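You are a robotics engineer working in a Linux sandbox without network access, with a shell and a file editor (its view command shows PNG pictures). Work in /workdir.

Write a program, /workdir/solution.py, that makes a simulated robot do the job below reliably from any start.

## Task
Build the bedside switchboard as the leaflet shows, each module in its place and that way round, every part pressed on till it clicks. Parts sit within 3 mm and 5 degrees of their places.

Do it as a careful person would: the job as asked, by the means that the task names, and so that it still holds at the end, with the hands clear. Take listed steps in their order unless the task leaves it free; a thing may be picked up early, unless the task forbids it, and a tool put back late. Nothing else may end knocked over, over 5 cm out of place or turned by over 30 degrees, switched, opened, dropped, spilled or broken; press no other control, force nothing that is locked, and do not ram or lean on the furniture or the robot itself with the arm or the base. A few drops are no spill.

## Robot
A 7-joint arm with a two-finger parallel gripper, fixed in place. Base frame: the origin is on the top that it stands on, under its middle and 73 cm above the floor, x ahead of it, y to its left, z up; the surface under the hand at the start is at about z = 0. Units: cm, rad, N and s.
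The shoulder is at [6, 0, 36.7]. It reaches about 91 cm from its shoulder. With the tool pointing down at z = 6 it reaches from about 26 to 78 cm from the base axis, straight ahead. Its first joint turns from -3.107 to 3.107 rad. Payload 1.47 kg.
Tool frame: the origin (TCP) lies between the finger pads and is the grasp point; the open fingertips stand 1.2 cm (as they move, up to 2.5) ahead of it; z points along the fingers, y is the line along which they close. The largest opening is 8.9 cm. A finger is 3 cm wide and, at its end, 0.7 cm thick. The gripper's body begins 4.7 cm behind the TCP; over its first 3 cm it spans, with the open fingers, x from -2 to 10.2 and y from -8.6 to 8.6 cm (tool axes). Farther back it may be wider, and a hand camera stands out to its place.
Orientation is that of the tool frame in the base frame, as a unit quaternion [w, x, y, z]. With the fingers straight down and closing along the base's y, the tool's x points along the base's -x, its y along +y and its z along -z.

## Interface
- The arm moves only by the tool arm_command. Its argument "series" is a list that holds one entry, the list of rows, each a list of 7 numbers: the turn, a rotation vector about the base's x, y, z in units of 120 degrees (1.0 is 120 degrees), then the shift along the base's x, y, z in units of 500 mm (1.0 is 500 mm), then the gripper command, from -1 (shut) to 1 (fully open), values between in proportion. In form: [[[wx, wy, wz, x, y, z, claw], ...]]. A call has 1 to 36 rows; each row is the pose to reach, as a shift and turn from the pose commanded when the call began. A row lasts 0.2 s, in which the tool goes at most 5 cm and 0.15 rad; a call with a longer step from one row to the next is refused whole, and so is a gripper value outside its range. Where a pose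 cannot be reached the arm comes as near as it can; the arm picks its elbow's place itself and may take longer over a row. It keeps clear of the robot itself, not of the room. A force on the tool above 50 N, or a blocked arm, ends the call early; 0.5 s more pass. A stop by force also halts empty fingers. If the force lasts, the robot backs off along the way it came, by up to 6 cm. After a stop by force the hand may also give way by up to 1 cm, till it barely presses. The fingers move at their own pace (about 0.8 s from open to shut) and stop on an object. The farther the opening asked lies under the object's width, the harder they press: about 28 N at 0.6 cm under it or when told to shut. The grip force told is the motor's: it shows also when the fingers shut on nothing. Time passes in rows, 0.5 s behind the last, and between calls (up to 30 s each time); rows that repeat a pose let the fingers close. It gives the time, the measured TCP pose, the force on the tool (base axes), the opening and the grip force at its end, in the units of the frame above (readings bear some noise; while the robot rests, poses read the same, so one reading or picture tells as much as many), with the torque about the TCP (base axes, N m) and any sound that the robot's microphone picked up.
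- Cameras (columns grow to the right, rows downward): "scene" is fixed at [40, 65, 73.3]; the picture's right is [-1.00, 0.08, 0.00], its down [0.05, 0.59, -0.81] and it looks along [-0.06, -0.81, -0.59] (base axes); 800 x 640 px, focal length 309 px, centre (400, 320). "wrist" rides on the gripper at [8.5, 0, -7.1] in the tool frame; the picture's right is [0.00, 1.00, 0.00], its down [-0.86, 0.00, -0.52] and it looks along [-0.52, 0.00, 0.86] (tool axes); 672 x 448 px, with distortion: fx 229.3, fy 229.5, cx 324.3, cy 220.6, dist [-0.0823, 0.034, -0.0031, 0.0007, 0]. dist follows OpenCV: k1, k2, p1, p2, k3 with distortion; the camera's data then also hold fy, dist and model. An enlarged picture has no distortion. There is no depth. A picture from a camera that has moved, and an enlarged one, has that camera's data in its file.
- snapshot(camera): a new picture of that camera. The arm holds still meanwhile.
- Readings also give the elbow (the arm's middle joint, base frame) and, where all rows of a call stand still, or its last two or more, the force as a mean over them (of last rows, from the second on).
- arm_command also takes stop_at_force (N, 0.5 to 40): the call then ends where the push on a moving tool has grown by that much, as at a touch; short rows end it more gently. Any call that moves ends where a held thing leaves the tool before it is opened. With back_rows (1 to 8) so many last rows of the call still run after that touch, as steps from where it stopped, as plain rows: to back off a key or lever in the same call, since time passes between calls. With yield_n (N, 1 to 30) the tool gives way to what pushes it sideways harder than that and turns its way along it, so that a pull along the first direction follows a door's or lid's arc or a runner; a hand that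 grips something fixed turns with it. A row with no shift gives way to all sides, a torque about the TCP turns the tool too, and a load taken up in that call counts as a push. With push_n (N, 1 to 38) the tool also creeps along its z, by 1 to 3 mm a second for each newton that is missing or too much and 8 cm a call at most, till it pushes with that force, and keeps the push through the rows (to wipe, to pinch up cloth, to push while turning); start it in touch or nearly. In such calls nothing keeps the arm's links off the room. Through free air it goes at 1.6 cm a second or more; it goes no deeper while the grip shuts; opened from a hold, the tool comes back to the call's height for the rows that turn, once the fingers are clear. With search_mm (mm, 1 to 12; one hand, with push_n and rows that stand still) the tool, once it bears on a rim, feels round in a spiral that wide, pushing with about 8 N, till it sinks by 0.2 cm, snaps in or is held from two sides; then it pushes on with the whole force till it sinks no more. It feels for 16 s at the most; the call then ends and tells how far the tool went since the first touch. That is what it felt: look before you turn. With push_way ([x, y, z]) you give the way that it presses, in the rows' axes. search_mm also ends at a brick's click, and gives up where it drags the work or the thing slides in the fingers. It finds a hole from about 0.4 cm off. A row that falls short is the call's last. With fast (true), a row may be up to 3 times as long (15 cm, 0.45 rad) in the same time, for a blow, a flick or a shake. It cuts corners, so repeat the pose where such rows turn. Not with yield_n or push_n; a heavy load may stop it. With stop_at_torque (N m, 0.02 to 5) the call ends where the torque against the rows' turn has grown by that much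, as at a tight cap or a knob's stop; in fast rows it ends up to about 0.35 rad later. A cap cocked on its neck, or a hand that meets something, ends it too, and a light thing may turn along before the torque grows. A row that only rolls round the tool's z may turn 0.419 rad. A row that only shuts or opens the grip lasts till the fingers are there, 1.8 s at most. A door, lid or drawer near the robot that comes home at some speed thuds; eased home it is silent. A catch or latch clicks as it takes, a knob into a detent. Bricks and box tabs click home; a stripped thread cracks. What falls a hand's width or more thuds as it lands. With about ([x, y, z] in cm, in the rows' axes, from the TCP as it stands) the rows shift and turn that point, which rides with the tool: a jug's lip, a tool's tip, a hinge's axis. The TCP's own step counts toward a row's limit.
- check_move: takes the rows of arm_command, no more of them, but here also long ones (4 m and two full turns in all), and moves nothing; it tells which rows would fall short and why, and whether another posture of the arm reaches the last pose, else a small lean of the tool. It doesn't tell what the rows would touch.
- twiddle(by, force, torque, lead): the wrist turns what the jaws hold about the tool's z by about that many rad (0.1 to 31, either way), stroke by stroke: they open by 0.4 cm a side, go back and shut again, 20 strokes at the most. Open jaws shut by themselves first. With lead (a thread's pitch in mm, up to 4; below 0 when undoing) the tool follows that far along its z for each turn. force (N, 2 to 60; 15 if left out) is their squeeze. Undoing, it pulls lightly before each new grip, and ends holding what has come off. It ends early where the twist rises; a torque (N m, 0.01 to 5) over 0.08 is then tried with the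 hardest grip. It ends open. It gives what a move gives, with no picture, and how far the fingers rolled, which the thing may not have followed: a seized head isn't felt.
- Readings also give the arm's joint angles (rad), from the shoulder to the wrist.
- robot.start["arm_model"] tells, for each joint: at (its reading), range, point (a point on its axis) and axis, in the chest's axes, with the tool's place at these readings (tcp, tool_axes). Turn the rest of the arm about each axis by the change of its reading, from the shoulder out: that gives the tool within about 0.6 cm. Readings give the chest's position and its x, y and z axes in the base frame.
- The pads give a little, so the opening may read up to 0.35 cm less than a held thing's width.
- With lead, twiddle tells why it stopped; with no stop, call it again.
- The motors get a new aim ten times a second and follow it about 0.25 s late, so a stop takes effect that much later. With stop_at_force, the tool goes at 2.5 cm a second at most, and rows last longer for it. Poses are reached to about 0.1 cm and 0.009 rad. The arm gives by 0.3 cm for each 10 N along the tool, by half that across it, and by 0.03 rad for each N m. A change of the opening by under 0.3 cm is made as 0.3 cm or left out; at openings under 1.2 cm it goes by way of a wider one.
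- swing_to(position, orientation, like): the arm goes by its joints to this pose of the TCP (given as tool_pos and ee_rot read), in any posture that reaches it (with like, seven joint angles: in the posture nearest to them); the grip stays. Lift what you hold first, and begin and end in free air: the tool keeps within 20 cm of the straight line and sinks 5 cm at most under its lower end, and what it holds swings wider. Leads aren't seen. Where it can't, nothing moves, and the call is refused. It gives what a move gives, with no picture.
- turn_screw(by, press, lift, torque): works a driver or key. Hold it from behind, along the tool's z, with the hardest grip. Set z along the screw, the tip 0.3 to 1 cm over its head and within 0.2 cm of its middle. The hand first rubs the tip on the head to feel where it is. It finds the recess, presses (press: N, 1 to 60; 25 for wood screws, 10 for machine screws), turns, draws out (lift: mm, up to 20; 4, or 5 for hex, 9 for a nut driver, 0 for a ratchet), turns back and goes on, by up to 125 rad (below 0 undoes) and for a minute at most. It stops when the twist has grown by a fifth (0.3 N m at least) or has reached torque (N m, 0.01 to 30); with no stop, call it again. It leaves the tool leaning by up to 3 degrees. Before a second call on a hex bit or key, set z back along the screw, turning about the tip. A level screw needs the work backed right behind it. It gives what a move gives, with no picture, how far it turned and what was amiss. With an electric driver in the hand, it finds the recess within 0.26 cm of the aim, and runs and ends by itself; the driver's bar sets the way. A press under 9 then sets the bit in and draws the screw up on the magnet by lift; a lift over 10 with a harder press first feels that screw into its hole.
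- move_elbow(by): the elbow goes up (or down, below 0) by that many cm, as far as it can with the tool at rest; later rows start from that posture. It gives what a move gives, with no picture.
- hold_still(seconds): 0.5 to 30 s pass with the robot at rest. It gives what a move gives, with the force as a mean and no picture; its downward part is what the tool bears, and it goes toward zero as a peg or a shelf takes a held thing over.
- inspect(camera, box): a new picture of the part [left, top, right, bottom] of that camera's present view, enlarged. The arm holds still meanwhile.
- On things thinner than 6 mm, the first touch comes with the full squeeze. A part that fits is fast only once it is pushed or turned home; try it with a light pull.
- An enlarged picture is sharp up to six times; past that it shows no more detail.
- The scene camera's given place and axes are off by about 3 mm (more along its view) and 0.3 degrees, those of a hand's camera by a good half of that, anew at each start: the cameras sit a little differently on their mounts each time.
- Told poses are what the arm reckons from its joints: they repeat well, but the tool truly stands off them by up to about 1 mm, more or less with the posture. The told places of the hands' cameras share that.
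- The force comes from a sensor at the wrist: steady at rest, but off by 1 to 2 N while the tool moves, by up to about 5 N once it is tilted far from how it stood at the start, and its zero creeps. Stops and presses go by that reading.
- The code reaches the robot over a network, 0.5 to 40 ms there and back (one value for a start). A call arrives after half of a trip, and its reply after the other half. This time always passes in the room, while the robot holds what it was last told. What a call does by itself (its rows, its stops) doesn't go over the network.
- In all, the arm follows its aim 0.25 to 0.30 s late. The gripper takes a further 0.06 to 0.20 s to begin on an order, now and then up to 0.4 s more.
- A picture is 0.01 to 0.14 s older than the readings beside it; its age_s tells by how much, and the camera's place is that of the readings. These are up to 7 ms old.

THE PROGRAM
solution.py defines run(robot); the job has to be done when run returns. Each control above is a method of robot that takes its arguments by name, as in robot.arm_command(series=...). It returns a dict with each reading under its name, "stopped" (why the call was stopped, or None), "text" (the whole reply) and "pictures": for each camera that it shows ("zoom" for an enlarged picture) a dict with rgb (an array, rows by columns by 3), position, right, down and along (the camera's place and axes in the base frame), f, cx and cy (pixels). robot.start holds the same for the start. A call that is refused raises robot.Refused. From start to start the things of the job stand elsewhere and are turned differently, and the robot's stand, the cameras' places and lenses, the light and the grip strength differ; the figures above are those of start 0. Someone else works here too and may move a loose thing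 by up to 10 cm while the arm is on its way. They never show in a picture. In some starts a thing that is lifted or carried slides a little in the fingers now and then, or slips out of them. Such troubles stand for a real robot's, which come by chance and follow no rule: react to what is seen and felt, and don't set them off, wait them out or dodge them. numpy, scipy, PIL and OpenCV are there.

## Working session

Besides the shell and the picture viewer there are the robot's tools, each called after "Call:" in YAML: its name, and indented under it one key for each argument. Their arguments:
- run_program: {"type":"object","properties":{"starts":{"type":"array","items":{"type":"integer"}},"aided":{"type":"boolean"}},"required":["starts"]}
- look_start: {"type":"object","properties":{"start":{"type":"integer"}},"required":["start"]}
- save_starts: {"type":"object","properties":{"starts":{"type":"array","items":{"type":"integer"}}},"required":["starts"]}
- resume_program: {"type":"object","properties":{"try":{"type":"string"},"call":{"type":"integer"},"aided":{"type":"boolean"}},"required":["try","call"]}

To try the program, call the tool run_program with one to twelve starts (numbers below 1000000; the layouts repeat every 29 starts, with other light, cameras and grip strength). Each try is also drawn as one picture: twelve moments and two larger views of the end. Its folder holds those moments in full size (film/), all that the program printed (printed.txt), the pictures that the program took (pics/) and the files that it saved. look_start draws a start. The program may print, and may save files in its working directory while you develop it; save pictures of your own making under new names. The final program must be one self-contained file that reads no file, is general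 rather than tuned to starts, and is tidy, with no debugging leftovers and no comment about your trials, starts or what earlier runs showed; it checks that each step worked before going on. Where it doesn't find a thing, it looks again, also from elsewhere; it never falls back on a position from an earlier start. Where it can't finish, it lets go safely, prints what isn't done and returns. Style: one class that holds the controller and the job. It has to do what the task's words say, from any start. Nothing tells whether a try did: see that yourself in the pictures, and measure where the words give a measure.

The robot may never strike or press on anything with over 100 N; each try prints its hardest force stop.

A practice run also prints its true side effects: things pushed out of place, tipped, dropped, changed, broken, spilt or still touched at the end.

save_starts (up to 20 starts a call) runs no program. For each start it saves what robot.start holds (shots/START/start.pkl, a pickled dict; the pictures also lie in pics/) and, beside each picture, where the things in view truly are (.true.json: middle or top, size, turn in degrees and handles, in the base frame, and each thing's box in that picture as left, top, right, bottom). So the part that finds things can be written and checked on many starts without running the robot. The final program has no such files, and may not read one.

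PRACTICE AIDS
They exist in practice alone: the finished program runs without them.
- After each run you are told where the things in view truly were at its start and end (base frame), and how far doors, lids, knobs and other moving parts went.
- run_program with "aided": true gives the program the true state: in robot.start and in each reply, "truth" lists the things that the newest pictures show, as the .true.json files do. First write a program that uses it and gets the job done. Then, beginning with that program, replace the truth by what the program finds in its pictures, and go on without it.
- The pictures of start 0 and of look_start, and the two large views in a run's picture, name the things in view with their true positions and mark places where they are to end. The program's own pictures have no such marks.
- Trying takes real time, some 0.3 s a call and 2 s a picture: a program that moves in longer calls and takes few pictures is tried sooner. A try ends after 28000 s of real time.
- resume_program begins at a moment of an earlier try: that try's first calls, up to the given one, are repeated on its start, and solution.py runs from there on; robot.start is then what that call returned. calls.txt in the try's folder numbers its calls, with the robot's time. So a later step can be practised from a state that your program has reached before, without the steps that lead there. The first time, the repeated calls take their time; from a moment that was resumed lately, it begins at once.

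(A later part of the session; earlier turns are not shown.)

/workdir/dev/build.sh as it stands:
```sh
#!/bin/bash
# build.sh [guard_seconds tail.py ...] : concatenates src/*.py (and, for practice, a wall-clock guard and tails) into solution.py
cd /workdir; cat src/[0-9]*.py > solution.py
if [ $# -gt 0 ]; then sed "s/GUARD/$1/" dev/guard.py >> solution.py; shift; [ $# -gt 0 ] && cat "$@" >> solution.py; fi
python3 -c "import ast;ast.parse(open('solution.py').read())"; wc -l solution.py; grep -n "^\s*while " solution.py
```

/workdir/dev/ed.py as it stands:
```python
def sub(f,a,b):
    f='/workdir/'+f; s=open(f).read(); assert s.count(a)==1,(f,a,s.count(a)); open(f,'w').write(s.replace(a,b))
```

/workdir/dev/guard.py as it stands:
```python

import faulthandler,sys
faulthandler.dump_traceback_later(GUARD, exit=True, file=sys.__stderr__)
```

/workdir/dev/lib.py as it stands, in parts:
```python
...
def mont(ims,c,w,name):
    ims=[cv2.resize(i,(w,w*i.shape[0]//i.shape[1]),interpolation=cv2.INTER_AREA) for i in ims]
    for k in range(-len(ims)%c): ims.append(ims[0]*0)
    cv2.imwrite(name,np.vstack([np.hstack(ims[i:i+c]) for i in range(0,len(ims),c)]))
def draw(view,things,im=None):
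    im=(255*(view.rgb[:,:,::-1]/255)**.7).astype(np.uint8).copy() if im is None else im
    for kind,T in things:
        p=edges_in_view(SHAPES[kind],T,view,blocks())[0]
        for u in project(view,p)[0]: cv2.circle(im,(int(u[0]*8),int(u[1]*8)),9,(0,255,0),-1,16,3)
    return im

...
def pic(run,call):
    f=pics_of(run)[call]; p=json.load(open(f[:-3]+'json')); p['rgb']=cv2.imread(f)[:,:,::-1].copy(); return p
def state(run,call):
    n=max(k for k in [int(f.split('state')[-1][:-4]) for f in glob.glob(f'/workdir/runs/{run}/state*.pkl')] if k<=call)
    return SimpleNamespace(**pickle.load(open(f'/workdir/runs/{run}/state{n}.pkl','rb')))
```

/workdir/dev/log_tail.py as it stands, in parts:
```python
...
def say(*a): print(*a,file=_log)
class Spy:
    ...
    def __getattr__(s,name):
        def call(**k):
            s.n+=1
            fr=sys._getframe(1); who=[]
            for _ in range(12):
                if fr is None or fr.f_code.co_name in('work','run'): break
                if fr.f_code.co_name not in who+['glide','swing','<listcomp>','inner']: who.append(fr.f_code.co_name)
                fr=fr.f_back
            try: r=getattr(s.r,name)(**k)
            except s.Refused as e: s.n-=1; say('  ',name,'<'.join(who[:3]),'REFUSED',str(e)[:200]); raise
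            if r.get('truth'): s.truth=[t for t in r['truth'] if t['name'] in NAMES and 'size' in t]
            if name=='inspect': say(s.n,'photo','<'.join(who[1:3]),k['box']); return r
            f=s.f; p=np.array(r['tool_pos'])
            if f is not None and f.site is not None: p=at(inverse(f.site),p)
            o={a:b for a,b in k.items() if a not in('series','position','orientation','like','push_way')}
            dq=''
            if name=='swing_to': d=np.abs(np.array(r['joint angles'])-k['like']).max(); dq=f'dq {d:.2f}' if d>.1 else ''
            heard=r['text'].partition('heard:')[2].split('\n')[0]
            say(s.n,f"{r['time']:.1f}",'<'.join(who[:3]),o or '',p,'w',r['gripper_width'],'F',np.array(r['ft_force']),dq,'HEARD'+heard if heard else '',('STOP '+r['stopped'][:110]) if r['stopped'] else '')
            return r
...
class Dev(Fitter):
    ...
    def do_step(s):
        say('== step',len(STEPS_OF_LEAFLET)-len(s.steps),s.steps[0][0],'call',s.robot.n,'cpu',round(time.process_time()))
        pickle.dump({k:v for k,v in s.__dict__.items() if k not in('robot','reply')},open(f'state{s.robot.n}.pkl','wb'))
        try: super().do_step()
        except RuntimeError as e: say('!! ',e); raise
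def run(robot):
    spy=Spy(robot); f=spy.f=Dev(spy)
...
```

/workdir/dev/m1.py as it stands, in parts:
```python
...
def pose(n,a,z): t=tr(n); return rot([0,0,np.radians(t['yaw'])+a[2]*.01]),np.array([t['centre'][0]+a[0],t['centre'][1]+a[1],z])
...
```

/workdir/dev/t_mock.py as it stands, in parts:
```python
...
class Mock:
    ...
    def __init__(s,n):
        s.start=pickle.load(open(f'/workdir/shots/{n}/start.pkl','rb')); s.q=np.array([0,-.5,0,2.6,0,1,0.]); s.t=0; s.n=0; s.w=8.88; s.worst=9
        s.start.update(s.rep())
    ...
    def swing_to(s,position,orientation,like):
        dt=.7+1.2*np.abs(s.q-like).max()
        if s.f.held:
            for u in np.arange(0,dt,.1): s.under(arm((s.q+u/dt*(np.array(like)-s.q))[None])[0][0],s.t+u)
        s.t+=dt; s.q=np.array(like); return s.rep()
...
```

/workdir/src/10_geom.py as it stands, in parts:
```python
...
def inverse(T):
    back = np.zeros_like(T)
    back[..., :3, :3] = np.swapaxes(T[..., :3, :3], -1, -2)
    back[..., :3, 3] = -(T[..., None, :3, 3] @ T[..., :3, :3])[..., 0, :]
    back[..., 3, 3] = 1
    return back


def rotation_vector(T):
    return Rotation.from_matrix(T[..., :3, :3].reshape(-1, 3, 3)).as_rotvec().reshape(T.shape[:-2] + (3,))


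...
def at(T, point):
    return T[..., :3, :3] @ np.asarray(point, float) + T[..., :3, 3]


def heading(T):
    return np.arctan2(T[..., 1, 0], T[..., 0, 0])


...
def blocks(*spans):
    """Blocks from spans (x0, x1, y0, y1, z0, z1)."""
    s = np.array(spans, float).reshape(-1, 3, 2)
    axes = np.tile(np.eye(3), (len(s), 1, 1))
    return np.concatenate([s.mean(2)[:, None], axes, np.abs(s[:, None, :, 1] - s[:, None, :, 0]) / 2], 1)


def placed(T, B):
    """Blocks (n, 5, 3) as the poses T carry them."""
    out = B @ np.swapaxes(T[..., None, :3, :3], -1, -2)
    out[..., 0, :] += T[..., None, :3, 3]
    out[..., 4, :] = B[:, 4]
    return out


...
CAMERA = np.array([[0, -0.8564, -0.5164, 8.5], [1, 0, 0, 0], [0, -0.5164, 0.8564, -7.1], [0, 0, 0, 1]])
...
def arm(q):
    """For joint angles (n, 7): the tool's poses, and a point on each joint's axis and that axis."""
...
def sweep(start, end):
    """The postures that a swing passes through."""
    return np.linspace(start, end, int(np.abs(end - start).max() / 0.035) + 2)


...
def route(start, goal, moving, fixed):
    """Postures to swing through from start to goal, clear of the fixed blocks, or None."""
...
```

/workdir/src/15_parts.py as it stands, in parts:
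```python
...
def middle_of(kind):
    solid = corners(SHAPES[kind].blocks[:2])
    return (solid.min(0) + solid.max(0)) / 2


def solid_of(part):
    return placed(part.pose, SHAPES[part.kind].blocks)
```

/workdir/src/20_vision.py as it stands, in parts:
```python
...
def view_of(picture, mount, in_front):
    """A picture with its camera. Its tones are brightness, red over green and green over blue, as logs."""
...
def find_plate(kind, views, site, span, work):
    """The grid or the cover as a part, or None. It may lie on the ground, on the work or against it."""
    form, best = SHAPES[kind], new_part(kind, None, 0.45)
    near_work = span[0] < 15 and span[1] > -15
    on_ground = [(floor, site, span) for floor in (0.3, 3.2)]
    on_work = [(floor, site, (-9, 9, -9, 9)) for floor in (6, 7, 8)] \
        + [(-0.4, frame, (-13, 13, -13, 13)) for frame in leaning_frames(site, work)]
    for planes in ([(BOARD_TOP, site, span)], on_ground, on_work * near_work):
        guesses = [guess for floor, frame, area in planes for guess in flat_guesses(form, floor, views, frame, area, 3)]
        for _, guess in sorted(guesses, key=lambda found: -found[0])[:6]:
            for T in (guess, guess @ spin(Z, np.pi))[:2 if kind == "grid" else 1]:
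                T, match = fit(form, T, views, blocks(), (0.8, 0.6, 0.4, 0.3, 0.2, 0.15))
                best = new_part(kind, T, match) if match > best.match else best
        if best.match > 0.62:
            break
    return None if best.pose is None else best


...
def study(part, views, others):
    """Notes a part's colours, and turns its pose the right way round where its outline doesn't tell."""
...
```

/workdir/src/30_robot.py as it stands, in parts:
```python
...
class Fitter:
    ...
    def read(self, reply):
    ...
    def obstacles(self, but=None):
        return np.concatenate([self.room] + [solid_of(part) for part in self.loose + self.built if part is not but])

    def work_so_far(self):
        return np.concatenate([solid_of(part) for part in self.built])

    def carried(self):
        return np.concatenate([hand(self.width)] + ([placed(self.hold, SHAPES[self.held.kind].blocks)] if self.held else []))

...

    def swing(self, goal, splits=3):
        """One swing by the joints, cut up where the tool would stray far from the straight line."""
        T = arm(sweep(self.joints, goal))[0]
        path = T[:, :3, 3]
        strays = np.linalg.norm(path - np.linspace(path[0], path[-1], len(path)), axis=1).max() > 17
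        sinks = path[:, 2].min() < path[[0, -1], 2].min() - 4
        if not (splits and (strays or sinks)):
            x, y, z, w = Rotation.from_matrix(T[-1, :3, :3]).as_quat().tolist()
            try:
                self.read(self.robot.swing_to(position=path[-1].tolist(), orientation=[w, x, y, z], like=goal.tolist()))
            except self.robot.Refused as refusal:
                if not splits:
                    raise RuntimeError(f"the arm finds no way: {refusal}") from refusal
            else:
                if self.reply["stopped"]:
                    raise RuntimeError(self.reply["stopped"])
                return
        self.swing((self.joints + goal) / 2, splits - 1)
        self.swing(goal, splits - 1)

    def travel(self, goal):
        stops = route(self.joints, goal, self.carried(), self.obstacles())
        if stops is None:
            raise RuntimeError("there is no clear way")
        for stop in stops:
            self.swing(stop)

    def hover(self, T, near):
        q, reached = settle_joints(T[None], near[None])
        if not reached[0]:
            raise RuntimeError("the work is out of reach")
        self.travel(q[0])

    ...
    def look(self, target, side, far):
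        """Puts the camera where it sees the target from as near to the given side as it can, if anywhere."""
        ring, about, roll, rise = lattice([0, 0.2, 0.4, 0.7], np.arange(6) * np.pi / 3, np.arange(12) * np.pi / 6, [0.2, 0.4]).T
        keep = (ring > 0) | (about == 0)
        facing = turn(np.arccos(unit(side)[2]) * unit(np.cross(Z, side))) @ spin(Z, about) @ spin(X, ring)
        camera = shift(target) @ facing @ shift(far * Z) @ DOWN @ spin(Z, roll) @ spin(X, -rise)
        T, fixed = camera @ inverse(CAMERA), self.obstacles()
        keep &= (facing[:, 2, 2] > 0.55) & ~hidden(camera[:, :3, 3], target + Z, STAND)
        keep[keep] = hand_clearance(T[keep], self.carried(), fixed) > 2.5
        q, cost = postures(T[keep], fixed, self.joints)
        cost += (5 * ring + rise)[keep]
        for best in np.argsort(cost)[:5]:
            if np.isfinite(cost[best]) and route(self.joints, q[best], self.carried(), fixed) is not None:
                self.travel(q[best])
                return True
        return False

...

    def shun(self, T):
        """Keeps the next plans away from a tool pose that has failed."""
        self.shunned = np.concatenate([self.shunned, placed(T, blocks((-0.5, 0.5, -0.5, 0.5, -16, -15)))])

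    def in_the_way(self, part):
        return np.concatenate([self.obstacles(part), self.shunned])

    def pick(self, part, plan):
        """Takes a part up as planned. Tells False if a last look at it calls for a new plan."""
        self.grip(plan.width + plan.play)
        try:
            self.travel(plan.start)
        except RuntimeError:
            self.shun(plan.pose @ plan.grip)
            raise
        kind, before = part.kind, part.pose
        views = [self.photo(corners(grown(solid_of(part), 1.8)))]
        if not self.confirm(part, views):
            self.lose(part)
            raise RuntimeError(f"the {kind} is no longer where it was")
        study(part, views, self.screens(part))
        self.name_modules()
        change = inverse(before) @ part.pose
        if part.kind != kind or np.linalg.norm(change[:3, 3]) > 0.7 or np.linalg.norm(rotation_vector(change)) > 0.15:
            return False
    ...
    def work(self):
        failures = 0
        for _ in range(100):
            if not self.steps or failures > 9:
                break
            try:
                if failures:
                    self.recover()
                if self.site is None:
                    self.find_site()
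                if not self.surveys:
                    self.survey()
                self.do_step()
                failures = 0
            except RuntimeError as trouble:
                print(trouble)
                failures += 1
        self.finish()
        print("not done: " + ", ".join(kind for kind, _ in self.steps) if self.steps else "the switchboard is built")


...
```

```bash
cd /workdir/dev; python3 - <<'EOF'
from ed import sub
R='src/30_robot.py'
s=open('/workdir/'+R).read()
a=s.index('    def swing(self'); b=s.index('    def hover(self')
s=s[:a]+'''    def swing(self, goal, splits=3):
        """One swing by the joints, cut up where it is refused or would stray far; tells whether the arm got there."""
        T = arm(sweep(self.joints, goal))[0]
        path = T[:, :3, 3]
        strays = np.linalg.norm(path - np.linspace(path[0], path[-1], len(path)), axis=1).max() > 17
        sinks = path[:, 2].min() < path[[0, -1], 2].min() - 4
        if not (splits and (strays or sinks)):
            x, y, z, w = Rotation.from_matrix(T[-1, :3, :3]).as_quat().tolist()
            with suppress(self.robot.Refused):
                self.read(self.robot.swing_to(position=path[-1].tolist(), orientation=[w, x, y, z], like=goal.tolist()))
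                if self.reply["stopped"]:
                    self.shun(self.pose)
                    raise RuntimeError(self.reply["stopped"])
                return True
        if not splits:
            self.shun(T[-1])
            return False
        return self.swing((self.joints + goal) / 2, splits - 1) and self.swing(goal, splits - 1)

    def travel(self, goal):
        """Takes the arm to a posture, by another way if one is refused."""
        known = len(self.shunned)
        for _ in range(3):
            stops = route(self.joints, goal, self.carried(), np.concatenate([self.obstacles(), self.shunned[known:]]))
            if stops is None:
                break
            if all(self.swing(stop) for stop in stops):
                return
        self.shun(arm(goal[None])[0][0])
        raise RuntimeError("the arm finds no way")

'''+s[b:]
open('/workdir/'+R,'w').write(s)
sub(R,'''        T, fixed = camera @ inverse(CAMERA), self.obstacles()
''','''        T, fixed = camera @ inverse(CAMERA), self.in_the_way()
''')
sub(R,'''        for best in np.argsort(cost)[:5]:
            if np.isfinite(cost[best]) and route(self.joints, q[best], self.carried(), fixed) is not None:
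                self.travel(q[best])
                return True
''','''        for best in np.argsort(cost)[:min(6, np.isfinite(cost).sum())]:
            with suppress(RuntimeError):
                self.travel(q[best])
                return True
''')
sub(R,'''        try:
            self.travel(plan.start)
        except RuntimeError:
            self.shun(plan.pose @ plan.grip)
            raise
''','''        self.travel(plan.start)
''')
sub(R,'''    def shun(self, T):
        """Keeps the next plans away from a tool pose that has failed."""
        self.shunned = np.concatenate([self.shunned, placed(T, blocks((-0.5, 0.5, -0.5, 0.5, -16, -15)))])

    def in_the_way(self, part):
        return np.concatenate([self.obstacles(part), self.shunned])

''','')
sub(R,'''    def work_so_far(self):''','''    def shun(self, T):
        """Keeps the next plans away from a tool pose that has failed."""
        self.shunned = np.concatenate([self.shunned, placed(T, blocks((-0.5, 0.5, -0.5, 0.5, -16, -15)))])

    def in_the_way(self, but=None):
        return np.concatenate([self.obstacles(but), self.shunned])

    def work_so_far(self):''')
sub('src/20_vision.py','on_work * near_work):','on_work if near_work else []):')
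sub(R,'''            except RuntimeError as trouble:
                print(trouble)''','''            except (RuntimeError, ValueError, IndexError) as trouble:
                print(trouble)''')
sub('dev/log_tail.py',"""            except s.Refused as e: s.n-=1; say('  ',name,'<'.join(who[:3]),'REFUSED',str(e)[:200]); raise
""","""            except s.Refused as e:
                s.n-=1; say('  ',name,'<'.join(who[:3]),'REFUSED',str(e)[:200],s.f.joints,np.array(k.get('like',0)))
                if name=='swing_to':
                    T=arm(np.array([k['like']]))[0][0]; s.n+=1
                    try: say('   CHECK',s.r.check_move(series=[[[*(rotation_vector(T@inverse(s.f.pose))/np.radians(120)).tolist(),*((T-s.f.pose)[:3,3]/50).tolist(),0.0]]])['text'][:400].replace('\\n',' '))
                    except s.Refused as e2: s.n-=1; say('   CHECK refused',str(e2)[:100])
                raise
""")
sub('dev/log_tail.py',"""        except RuntimeError as e: say('!! ',e); raise""","""        except RuntimeError as e: say('!! ',e); raise
        except Exception: say(traceback.format_exc()); raise""")
EOF
timeout 500 python3 t_mock.py 3 7 | grep -v "^('"; cd ..; grep -n "photo" runs/018_start5/log.txt | tail -5
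```

```text
the switchboard is built
3 calls 373 sim 526 cpu 21
the switchboard is built
7 calls 394 sim 563 cpu 18
66:46 photo pick<do_step [0, 0, 656, 301]
78:54 photo views_of<search [201, 39, 455, 282]
80:56 photo views_of<search [138, 27, 501, 244]
82:58 photo views_of<search [186, 0, 499, 263]
85:61 photo views_of<search [222, 47, 476, 303]
```

```bash
cd /workdir/dev; rm -f /tmp/*.jpg; cat > /tmp/a.py <<'EOF'
from lib import *
ims=[]
for n in (2,5,9):
    run=f'018_start{n}'
    c=[int(l.split()[0]) for l in open(f'/workdir/runs/{run}/log.txt') if 'photo views_of<search' in l][-4:]
    S=state(run,c[0]); V=[]
    for k in c:
        p=pic(run,k); v=view_of(p,S.mount,blocks()); v.rgb=p['rgb']; V.append(v)
    t=time.time(); g=find_plate('grid',V,S.site,(-22,22,-22,22),solid_of(S.built[0]))
    if g: study(g,V,blocks()); print(n,at(g.pose,middle_of('grid')),np.degrees(heading(g.pose)),g.pose[2,2],g.match,time.time()-t)
    ims+=[draw(v,[('grid',g.pose)] if g else []) for v in V[:3]]
mont(ims,3,500,'/tmp/a.jpg')
EOF
python3 -c "exec(open('/tmp/a.py').read())" 2>&1 | tail -13; grep -h "DROP" ../runs/018_start*/log.txt;  grep -E "^!!|^==|confirm" ../runs/018_start2/log.txt
```

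```text
2 [34.17 17.53  6.64] -86.21830547317886 0.9970180018425516 0.8778168522721507 17.15688133239746
5 [ 39.03 -32.41   7.28] 171.1485113229168 0.9973619198694397 0.7987760861611883 17.799254894256592
9 [40.66  5.93  6.54] -45.18417533825727 0.9999936406107295 0.8010299465288567 17.66355323791504
DROP grid [-1.87  1.02 12.23]
DROP grid [-3.72  1.67 12.57]
DROP grid [-0.03 -0.01 11.5 ]
   confirm grid [-36.12  -2.71   2.31] up 1.00 m 0.87 moved [0. 0. 0.] True err [-0.04  0.05 -0.09] tilt 0/0 yaw -8/-8.0
   confirm cover [27.   -2.49  2.4 ] up 1.00 m 0.95 moved [0. 0. 0.] True err [ 0.    0.04 -0.1 ] tilt 0/0 yaw -90/-90.0
== step 0 grid call 42 cpu 25
   confirm grid [-36.09  -2.75   2.31] up 1.00 m 0.93 moved [-0.04 -0.02  0.  ] True err [-0.08  0.03 -0.09] tilt 0/0 yaw -8/-8.0
!!  the grid slipped out of the fingers
== step 0 grid call 55 cpu 28
   confirm blank [-12.01  13.48   3.35] up 1.00 m 0.79 moved [-0.03  0.01 -0.  ] True err [-0.05  0.05 -0.05] tilt 0/0 yaw -89/-90.0
   confirm dimmer [-17.44  -0.07   2.77] up 0.04 m 0.77 moved [-0.02 -0.03 -0.  ] True err [-0.02  0.   -0.  ] tilt 87/87 yaw 58/-122.0
   confirm indicator [ 6.88 12.71  2.77] up 0.04 m 0.80 moved [-0.01  0.02 -0.  ] True err [ -1.01 -50.85   0.98] tilt 87/180 yaw 7/120.0
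   confirm fan [-17.67  14.31   2.77] up 0.04 m 0.82 moved [-0.08 -0.01 -0.  ] True err [-0.02  0.   -0.  ] tilt 87/87 yaw -39/141.0
   confirm switch [-8.65 12.05  2.77] up 0.04 m 0.77 moved [-0.03  0.04  0.  ] True err [-0.08  0.05 -0.02] tilt 87/87 yaw -94/86.0
   confirm knob [ -8.7  -10.72   2.45] up 1.00 m 0.81 moved [ 0.01 -0.01 -0.  ] True err [-0.04  0.03 -0.05] tilt 0/0 yaw 90/-73.0
   confirm knob [ 10.43 -15.39   0.75] up 1.00 m 0.80 moved [ 0.06 -0.04 -0.  ] True err [-0.01  0.01 -0.05] tilt 0/0 yaw -177/72.0
```

View /tmp/a.jpg

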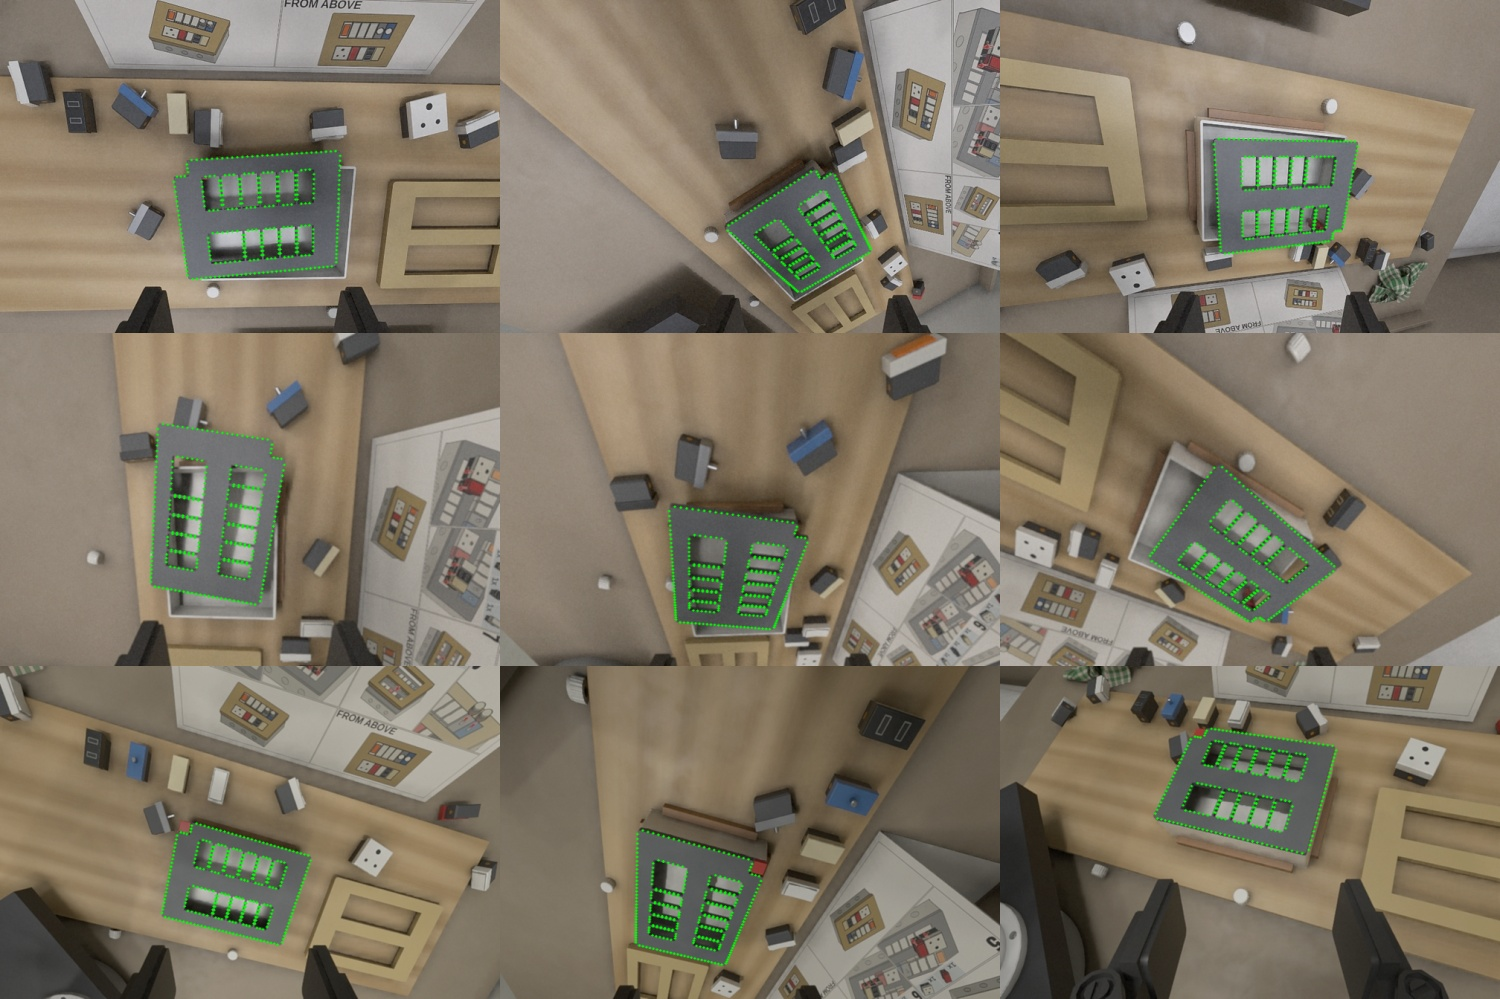

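```bash
cd /workdir; sed -i 's/^SEED=0/SEED=1/' dev/drop_tail.py; dev/build.sh 3300 dev/log_tail.py dev/drop_tail.py
```

```text
1853 solution.py
```

Call:
run_program:
  starts: [1,2,5,9]
  aided: true

```text
start 1: the program ran to its end; ended at 1273 s after 937 calls; force stops 0; side effects: none; picture: runs/019_start1/film.png
truly, at the start (base frame, cm): grid frame middle [59.2, 30.2, 2.4], turned -154.0 degrees; indicator module middle [79.5, 11.8, 2.8], turned -160.0 degrees; white switch module middle [79.7, 20.6, 2.8], turned -45.0 degrees; white switch module middle [49.9, -13.3, 2.8], turned 169.0 degrees; white switch module middle [36.3, -40.8, 1.8], turned -28.0 degrees; white switch module middle [63.8, -2.2, 2.8], turned -138.0 degrees; dimmer module middle [58.0, -7.8, 3.9], turned -135.0 degrees; fan regulator module middle [67.0, 7.0, 2.8], turned -112.0 degrees; three-pin module middle [40.2, -21.1, 3.4], turned 27.0 degrees; red switch module middle [24.9, -38.1, 1.1], turned -53.0 degrees; charger module middle [72.7, 10.7, 2.8], turned -1.0 degrees; blank module middle [68.9, -0.3, 2.8], turned -135.0 degrees; cover plate middle [27.6, -15.6, 2.5], turned -135.0 degrees; small knob middle [44.7, 13.8, 2.5], turned 26.0 degrees; small knob middle [31.9, 2.8, 2.5], turned -153.0 degrees; surface case middle [48.4, 1.8, 4.5], turned -135.0 degrees
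truly, at the end (base frame, cm): grid frame middle [48.5, 1.7, 6.6], turned -135.0 degrees; indicator module middle [40.5, 33.0, 1.1], turned -59.0 degrees; white switch module middle [53.4, 1.7, 6.9], turned -135.0 degrees; white switch module middle [49.9, -13.3, 2.8], turned 169.0 degrees; white switch module middle [36.3, -40.8, 1.8], turned -28.0 degrees; white switch module middle [63.8, -2.2, 2.8], turned -138.0 degrees; dimmer module middle [48.5, -3.2, 7.3], turned -135.0 degrees; fan regulator module middle [46.9, -4.8, 7.3], turned -135.0 degrees; three-pin module middle [49.3, 7.5, 6.8], turned -135.0 degrees; red switch module middle [24.9, -38.1, 1.1], turned -53.0 degrees; charger module middle [72.7, 10.7, 2.8], turned -1.0 degrees; blank module middle [68.9, -0.3, 2.8], turned -135.0 degrees; cover plate middle [48.5, 1.7, 7.5], turned -135.0 degrees; small knob middle [48.5, -3.2, 9.2], turned 131.0 degrees; orange sprayer head middle [51.6, -38.9, 62.4], turned -135.0 degrees
the grid slipped out of the fingers
the grid is no longer where it was
the grid slipped out of the fingers
the grid slipped out of the fingers
the dimmer slipped out of the fingers
the fan slipped out of the fingers
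the socket slipped out of the fingers
the switch slipped out of the fingers
the cover slipped out of the fingers
the cover slipped out of the fingers
the knob slipped out of the fingers
the knob slipped out of the fingers
the knob is not to be found
the knob is not to be found
the knob is not to be found
the knob is not to be found
the knob is not to be found
the knob is not to be found
the knob is not to be found
the knob is not to be found
the knob is not to be found
not done: knob, indicator, switch, switch, red, switch, charger, blank
sim 1273 calls 905

start 2: the program ran to its end; ended at 1355 s after 781 calls; force stops 1, the hardest at 50 N; side effects: none; picture: runs/019_start2/film.png
truly, at the start (base frame, cm): grid frame middle [30.3, 51.6, 2.4], turned -8.0 degrees; indicator module middle [46.6, 59.5, 1.8], turned 120.0 degrees; white switch module middle [49.9, 45.1, 2.8], turned -84.0 degrees; white switch module middle [45.6, 8.6, 2.8], turned 6.0 degrees; white switch module middle [45.2, -12.0, 2.8], turned -156.0 degrees; white switch module middle [45.1, 24.0, 2.8], turned 86.0 degrees; dimmer module middle [33.2, 33.4, 2.8], turned -122.0 degrees; fan regulator module middle [47.7, 32.9, 2.8], turned 141.0 degrees; three-pin module middle [46.6, -3.8, 3.4], turned -76.0 degrees; red switch module middle [51.8, -23.3, 2.5], turned 4.0 degrees; charger module middle [46.5, 39.5, 3.4], turned -90.0 degrees; blank module middle [46.5, 27.5, 3.4], turned -90.0 degrees; cover plate middle [30.5, -11.5, 2.5], turned -90.0 degrees; small knob middle [22.3, 24.2, 2.5], turned -73.0 degrees; small knob middle [17.6, 5.1, 0.8], turned 72.0 degrees; surface case middle [33.0, 15.5, 4.5], turned -90.0 degrees
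truly, at the end (base frame, cm): grid frame middle [34.7, 37.1, 4.0], turned -18.0 degrees; indicator module middle [46.6, 59.5, 1.8], turned 120.0 degrees; white switch module middle [32.2, 41.4, 5.1], turned -18.0 degrees; white switch module middle [19.9, 43.2, 2.8], turned -2.0 degrees; white switch module middle [36.1, 43.7, 5.7], turned -175.0 degrees; white switch module middle [36.7, 19.6, 3.9], turned 92.0 degrees; dimmer module middle [38.9, 39.4, 5.1], turned -18.0 degrees; fan regulator module middle [41.1, 38.7, 5.4], turned 161.0 degrees; three-pin module middle [29.3, 35.2, 3.6], turned -18.0 degrees; red switch module middle [52.0, -23.5, 2.3], turned 0.0 degrees; charger module middle [46.7, 39.7, 3.4], turned -88.0 degrees; blank module middle [35.3, 40.1, 6.4], turned -87.0 degrees; cover plate middle [30.5, -11.5, 2.5], turned -90.0 degrees; small knob middle [22.3, 24.2, 2.5], turned -73.0 degrees; small knob middle [17.6, 5.1, 0.8], turned 72.0 degrees; surface case middle [33.1, 15.5, 4.5], turned -90.0 degrees
the grid slipped out of the fingers
the dimmer slipped out of the fingers
the fan slipped out of the fingers
the fan slipped out of the fingers
the socket slipped out of the fingers
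the socket slipped out of the fingers
the switch slipped out of the fingers
the fingers missed the charger
the charger is no longer where it was
what seemed the switch is the charger
the fingers met something by the switch
the switch is no longer where it was
what seemed the switch is the blank
the switch is down in its place, but was not heard to click
the work is not to be made out
the work is not to be made out
the work is not to be made out
the work is not to be made out
the work is not to be made out
the work is not to be made out
the work is not to be made out
the work is not to be made out
the work is not to be made out
the work is not to be made out
not done: cover, knob, knob, indicator, switch, switch, red, switch, charger, blank
sim 1355 calls 779

start 5: the program ran to its end; ended at 1133 s after 695 calls; force stops 0; side effects: none; picture: runs/019_start5/film.png
truly, at the start (base frame, cm): grid frame middle [63.3, -26.5, 2.4], turned 90.0 degrees; indicator module middle [59.8, -49.5, 2.8], turned -158.0 degrees; white switch module middle [75.2, -40.7, 2.8], turned -58.0 degrees; white switch module middle [23.5, -46.5, 3.5], turned 180.0 degrees; white switch module middle [-8.4, -50.4, 1.1], turned 89.0 degrees; white switch module middle [19.4, -43.7, 2.8], turned 1.0 degrees; dimmer module middle [51.7, -29.3, 2.8], turned 74.0 degrees; fan regulator module middle [53.3, -41.3, 2.8], turned -144.0 degrees; three-pin module middle [14.0, -46.5, 3.4], turned 180.0 degrees; red switch module middle [6.0, -47.0, 2.8], turned -81.0 degrees; charger module middle [48.4, -21.6, 2.8], turned 5.0 degrees; blank module middle [33.8, -46.5, 2.8], turned 58.0 degrees; cover plate middle [8.5, -30.5, 2.5], turned -180.0 degrees; small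 knob middle [32.8, -12.4, 0.9], turned -13.0 degrees; small knob middle [33.7, -23.1, 2.5], turned 174.0 degrees; surface case middle [35.5, -33.0, 4.5], turned 180.0 degrees
truly, at the end (base frame, cm): grid frame middle [35.6, -33.0, 6.6], turned -180.0 degrees; indicator module middle [59.8, -49.5, 2.8], turned -158.0 degrees; white switch module middle [23.5, -46.5, 3.5], turned -180.0 degrees; white switch module middle [-8.4, -50.4, 1.1], turned 89.0 degrees; white switch module middle [19.4, -43.7, 2.8], turned 1.0 degrees; dimmer module middle [32.1, -36.6, 7.3], turned 0.0 degrees; fan regulator module middle [29.8, -36.9, 8.4], turned -180.0 degrees; three-pin module middle [14.0, -46.5, 3.4], turned -180.0 degrees; red switch module middle [6.0, -47.0, 2.8], turned -81.0 degrees; charger module middle [48.4, -21.6, 2.8], turned 5.0 degrees; blank module middle [33.8, -46.5, 2.8], turned 58.0 degrees; cover plate middle [8.5, -30.5, 2.5], turned -180.0 degrees; small knob middle [32.8, -12.4, 0.9], turned -13.0 degrees; small knob middle [46.3, -7.3, 0.8], turned -115.0 degrees; surface case middle [35.6, -33.0, 4.5], turned -180.0 degrees; electrics board middle [35.5, -35.0, 1.5], turned -180.0 degrees
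the grid slipped out of the fingers
the grid slipped out of the fingers
the dimmer slipped out of the fingers
the fingers missed the fan
the fan slipped out of the fingers
the fan is not to be found
the fan is no longer where it was
the fan is not to be found
the fan is not to be found
the fan is no longer where it was
the fan is not to be found
the fan is no longer where it was
the fan is no longer where it was
not done: fan, socket, switch, cover, knob, knob, indicator, switch, switch, red, switch, charger, blank
sim 1133 calls 695

start 9: the program crashed; ended at 2230 s after 1562 calls; force stops 0; side effects: none; picture: runs/019_start9/film.png
truly, at the start (base frame, cm): grid frame middle [11.3, 31.4, 2.4], turned -28.0 degrees; indicator module middle [18.6, 43.4, 2.3], turned 140.0 degrees; white switch module middle [26.5, 43.8, 2.8], turned 160.0 degrees; white switch module middle [55.0, 13.2, 2.8], turned 174.0 degrees; white switch module middle [79.6, -15.3, 2.1], turned -45.0 degrees; white switch module middle [46.0, 19.8, 3.5], turned -45.0 degrees; dimmer module middle [35.8, 20.6, 2.8], turned 165.0 degrees; fan regulator module middle [37.5, 28.3, 3.9], turned -45.0 degrees; three-pin module middle [62.2, -1.6, 3.4], turned -59.0 degrees; red switch module middle [78.7, -2.7, 1.8], turned 63.0 degrees; charger module middle [33.2, 32.5, 3.4], turned -45.0 degrees; blank module middle [41.7, 24.0, 3.4], turned -45.0 degrees; cover plate middle [58.0, -14.8, 2.5], turned -45.0 degrees; small knob middle [16.3, 8.6, 0.9], turned 145.0 degrees; small knob middle [33.5, -5.7, 2.5], turned 3.0 degrees; surface case middle [40.7, 6.0, 4.5], turned -45.0 degrees
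truly, at the end (base frame, cm): grid frame middle [40.7, 6.0, 6.6], turned -44.0 degrees; indicator module middle [18.6, 43.4, 2.3], turned 140.0 degrees; white switch module middle [26.5, 43.8, 2.8], turned 160.0 degrees; white switch module middle [55.0, 13.2, 2.8], turned 174.0 degrees; white switch module middle [79.6, -15.3, 2.1], turned -45.0 degrees; white switch module middle [40.7, 10.9, 6.9], turned -45.0 degrees; dimmer module middle [45.6, 6.1, 7.3], turned 136.0 degrees; fan regulator module middle [47.2, 4.5, 7.3], turned -44.0 degrees; three-pin module middle [34.9, 6.7, 6.8], turned -44.0 degrees; red switch module middle [78.7, -2.7, 1.8], turned 63.0 degrees; charger module middle [33.2, 32.5, 3.4], turned -45.0 degrees; blank module middle [41.7, 24.0, 3.4], turned -45.0 degrees; cover plate middle [40.7, 6.0, 7.5], turned -45.0 degrees; small knob middle [16.3, 8.6, 0.9], turned 145.0 degrees; small knob middle [36.6, 3.9, 2.9], turned 68.0 degrees; surface case middle [40.7, 6.0, 4.5], turned -44.0 degrees
the grid slipped out of the fingers
the grid slipped out of the fingers
the arm finds no way
the dimmer slipped out of the fingers
the fan slipped out of the fingers
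the socket slipped out of the fingers
the switch slipped out of the fingers
the cover slipped out of the fingers
the cover slipped out of the fingers
the knob slipped out of the fingers
the knob won't come to hand
the knob won't come to hand
Timeout (0:55:00)!
Thread 0x00007f0615b52780 (most recent call first):
  File "solution.py", line 1766 in call
  File "solution.py", line 1313 in photo
  File "solution.py", line 1479 in view_from_above
  File "solution.py", line 1380 in search_work
  File "solution.py", line 1798 in search_work
  File "solution.py", line 1408 in account_for_parts
  File "solution.py", line 1843 in account_for_parts
  File "solution.py", line 1595 in next_part
  File "solution.py", line 1684 in do_step
  File "solution.py", line 1809 in do_step
  File "solution.py", line 1840 in do_step
  File "solution.py", line 1735 in work
  File "solution.py", line 1850 in run
  File "<frozen runpy>", line 88 in _run_code
  File "<frozen runpy>", line 203 in _run_module_as_main
```

```bash
cd /workdir; grep -E "^==|^!!|DROP|FOUND|on work|CHECK|REFUSED|   hold|   seat" runs/019_start2/log.txt | cut -c1-230 | head -90
```

```text
== step 0 grid call 41 cpu 24
   seat [-0.01  0.02  0.  ] 0.0007 err [ 0.67  0.06 -0.03] tilt 0/0 yaw -90/-90.0
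DROP grid [-0.04 -0.09 11.51]
!!  the grid slipped out of the fingers
== step 0 grid call 55 cpu 28
   FOUND grid [ 0.01 -0.05  6.63] up 1.00 m 0.87 err [ 0.04  0.03 -0.07] tilt 0/0 yaw -90/-90.0
== step 1 dimmer call 68 cpu 52
   seat [-0.    0.01 -0.  ] -0.0013 err [ 0.67  0.06 -0.03] tilt 0/0 yaw -90/-90.0
DROP dimmer [-4.8   4.64 14.68]
!!  the dimmer slipped out of the fingers
== step 1 dimmer call 93 cpu 53
   on work ['dimmer [-4.79  4.63  8.93] up 1.00 m 0.81']
   FOUND dimmer [-4.79  4.63  8.93] up 1.00 m 0.81 err [-0.08  0.03 -0.07] tilt 1/0 yaw 109/-71.0
   hold dimmer [ 0.02 -0.07 -0.01] [-0.  0.  0.] err [-0.07  0.08 -0.05] tilt 0/0 yaw -90/-90.0
== step 2 fan call 119 cpu 70
   seat [0. 0. 0.] 0.0 err [ 0.67  0.06 -0.03] tilt 0/0 yaw -90/-90.0
DROP fan [ 5.78  3.45 12.23]
!!  the fan slipped out of the fingers
== step 2 fan call 155 cpu 72
   on work ['fan [6.03 3.6  8.87] up 1.00 m 0.51']
   FOUND fan [6.03 3.6  8.87] up 1.00 m 0.51 err [ 0.11 -0.01  0.46] tilt 3/10 yaw 88/90.0
   hold fan [ 0.21 -0.05  0.58] [-0.    0.18  0.  ] err [-0.03 -0.01 -0.11] tilt 10/9 yaw -90/91.0
!!  the fan slipped out of the fingers
== step 2 fan call 177 cpu 90
   on work []
   on work ['fan [5.75 4.82 8.77] up 0.99 m 0.54']
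   hold fan [ 0.03  0.02 -0.1 ] [-0.    0.01  0.  ] err [ 0.09  0.07 -0.09] tilt 0/1 yaw -90/90.0
   hold fan [-0.07 -0.03 -0.04] [-0. -0. -0.] err [ 0.05  0.13 -0.11] tilt 1/1 yaw -90/90.0
== step 3 socket call 266 cpu 126
   seat [1.28 0.82 0.  ] 0.0454 err [ 1.85  0.91 -0.03] tilt 0/0 yaw -87/-90.0
!!  the socket slipped out of the fingers
== step 3 socket call 277 cpu 126
   on work []
   FOUND socket [19.23 13.6   3.35] up 1.00 m 0.83 err [-0.01  0.   -0.05] tilt 0/0 yaw -76/-76.0
!!  the socket slipped out of the fingers
== step 3 socket call 295 cpu 128
   on work []
   FOUND socket [ 2.1  16.95  3.35] up -1.00 m 0.81 err [ 0.03  0.04 -0.05] tilt 180/180 yaw 141/-39.0
   hold socket [-0.   -0.08  0.08] [-0.   -0.01  0.  ] err [-0.09 -0.01 -0.04] tilt 1/0 yaw -88/-88.0
== step 4 switch call 348 cpu 131
   seat [0. 0. 0.] 0.0 err [ 1.85  0.91 -0.03] tilt 0/0 yaw -87/-90.0
   swing_to <genexpr><travel<put REFUSED it found no way there; nothing moved [ 0.93  1.14  0.01  0.75 -0.24  1.52 -0.7 ] [ 0.79  1.37  0.02  0.44  0.23  1.91 -1.52]
   CHECK every row is in reach
   swing_to <genexpr><travel<put REFUSED it found no way there; nothing moved [ 0.74  1.34  0.17  0.51  0.1   1.87 -1.49] [ 0.75  1.55  0.    0.55  0.75  1.98 -2.45]
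   CHECK every row is in reach
DROP switch [-4.4   4.57 12.27]
!!  the switch slipped out of the fingers
== step 4 switch call 376 cpu 132
   on work ['charger [-4.21  3.75  9.13] up -1.00 m 0.57']
   FOUND charger [-4.21  3.75  9.13] up -1.00 m 0.57 err [ -9.76 -19.75   5.73] tilt 178/0 yaw -88/-90.0
!!  the fingers missed the charger
== step 4 switch call 395 cpu 148
   on work ['charger [-4.28  4.11  9.06] up -0.95 m 0.62']
   FOUND charger [-4.28  4.11  9.06] up -0.95 m 0.62 err [ -9.41 -19.69   5.66] tilt 161/0 yaw -89/-90.0
!!  the charger is no longer where it was
== step 4 switch call 411 cpu 163
   on work []
   hold switch [-0.05 -0.03  0.13] [-0.  0. -0.] err [ 0.    0.07 -0.1 ] tilt 2/2 yaw -87/-87.0
   hold charger [-0.05  0.03  0.05] [-0.  0.  0.] err [ -8.46 -19.16   8.96] tilt 1/0 yaw -88/-90.0
!!  what seemed the switch is the charger
== step 4 switch call 514 cpu 189
!!  the fingers met something by the switch
== step 4 switch call 521 cpu 189
   on work []
!!  the switch is no longer where it was
== step 4 switch call 593 cpu 228
   on work []
   hold blank [-0.01 -0.01  0.06] [-0.  0. -0.] err [-0.02  0.06 -0.05] tilt 0/0 yaw -87/-87.0
!!  what seemed the switch is the blank
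== step 4 switch call 671 cpu 268
   hold switch [-0.08 -0.09  0.08] [-0.  0. -0.] err [-0.01  0.09 -0.05] tilt 0/0 yaw -87/93.0
== step 5 cover call 737 cpu 272
!!  the work is not to be made out
== step 5 cover call 742 cpu 273
!!  the work is not to be made out
== step 5 cover call 746 cpu 273
!!  the work is not to be made out
== step 5 cover call 750 cpu 273
!!  the work is not to be made out
== step 5 cover call 754 cpu 273
!!  the work is not to be made out
== step 5 cover call 758 cpu 274
!!  the work is not to be made out
== step 5 cover call 762 cpu 274
!!  the work is not to be made out
== step 5 cover call 766 cpu 274
!!  the work is not to be made out
== step 5 cover call 770 cpu 274
!!  the work is not to be made out
== step 5 cover call 774 cpu 275
```

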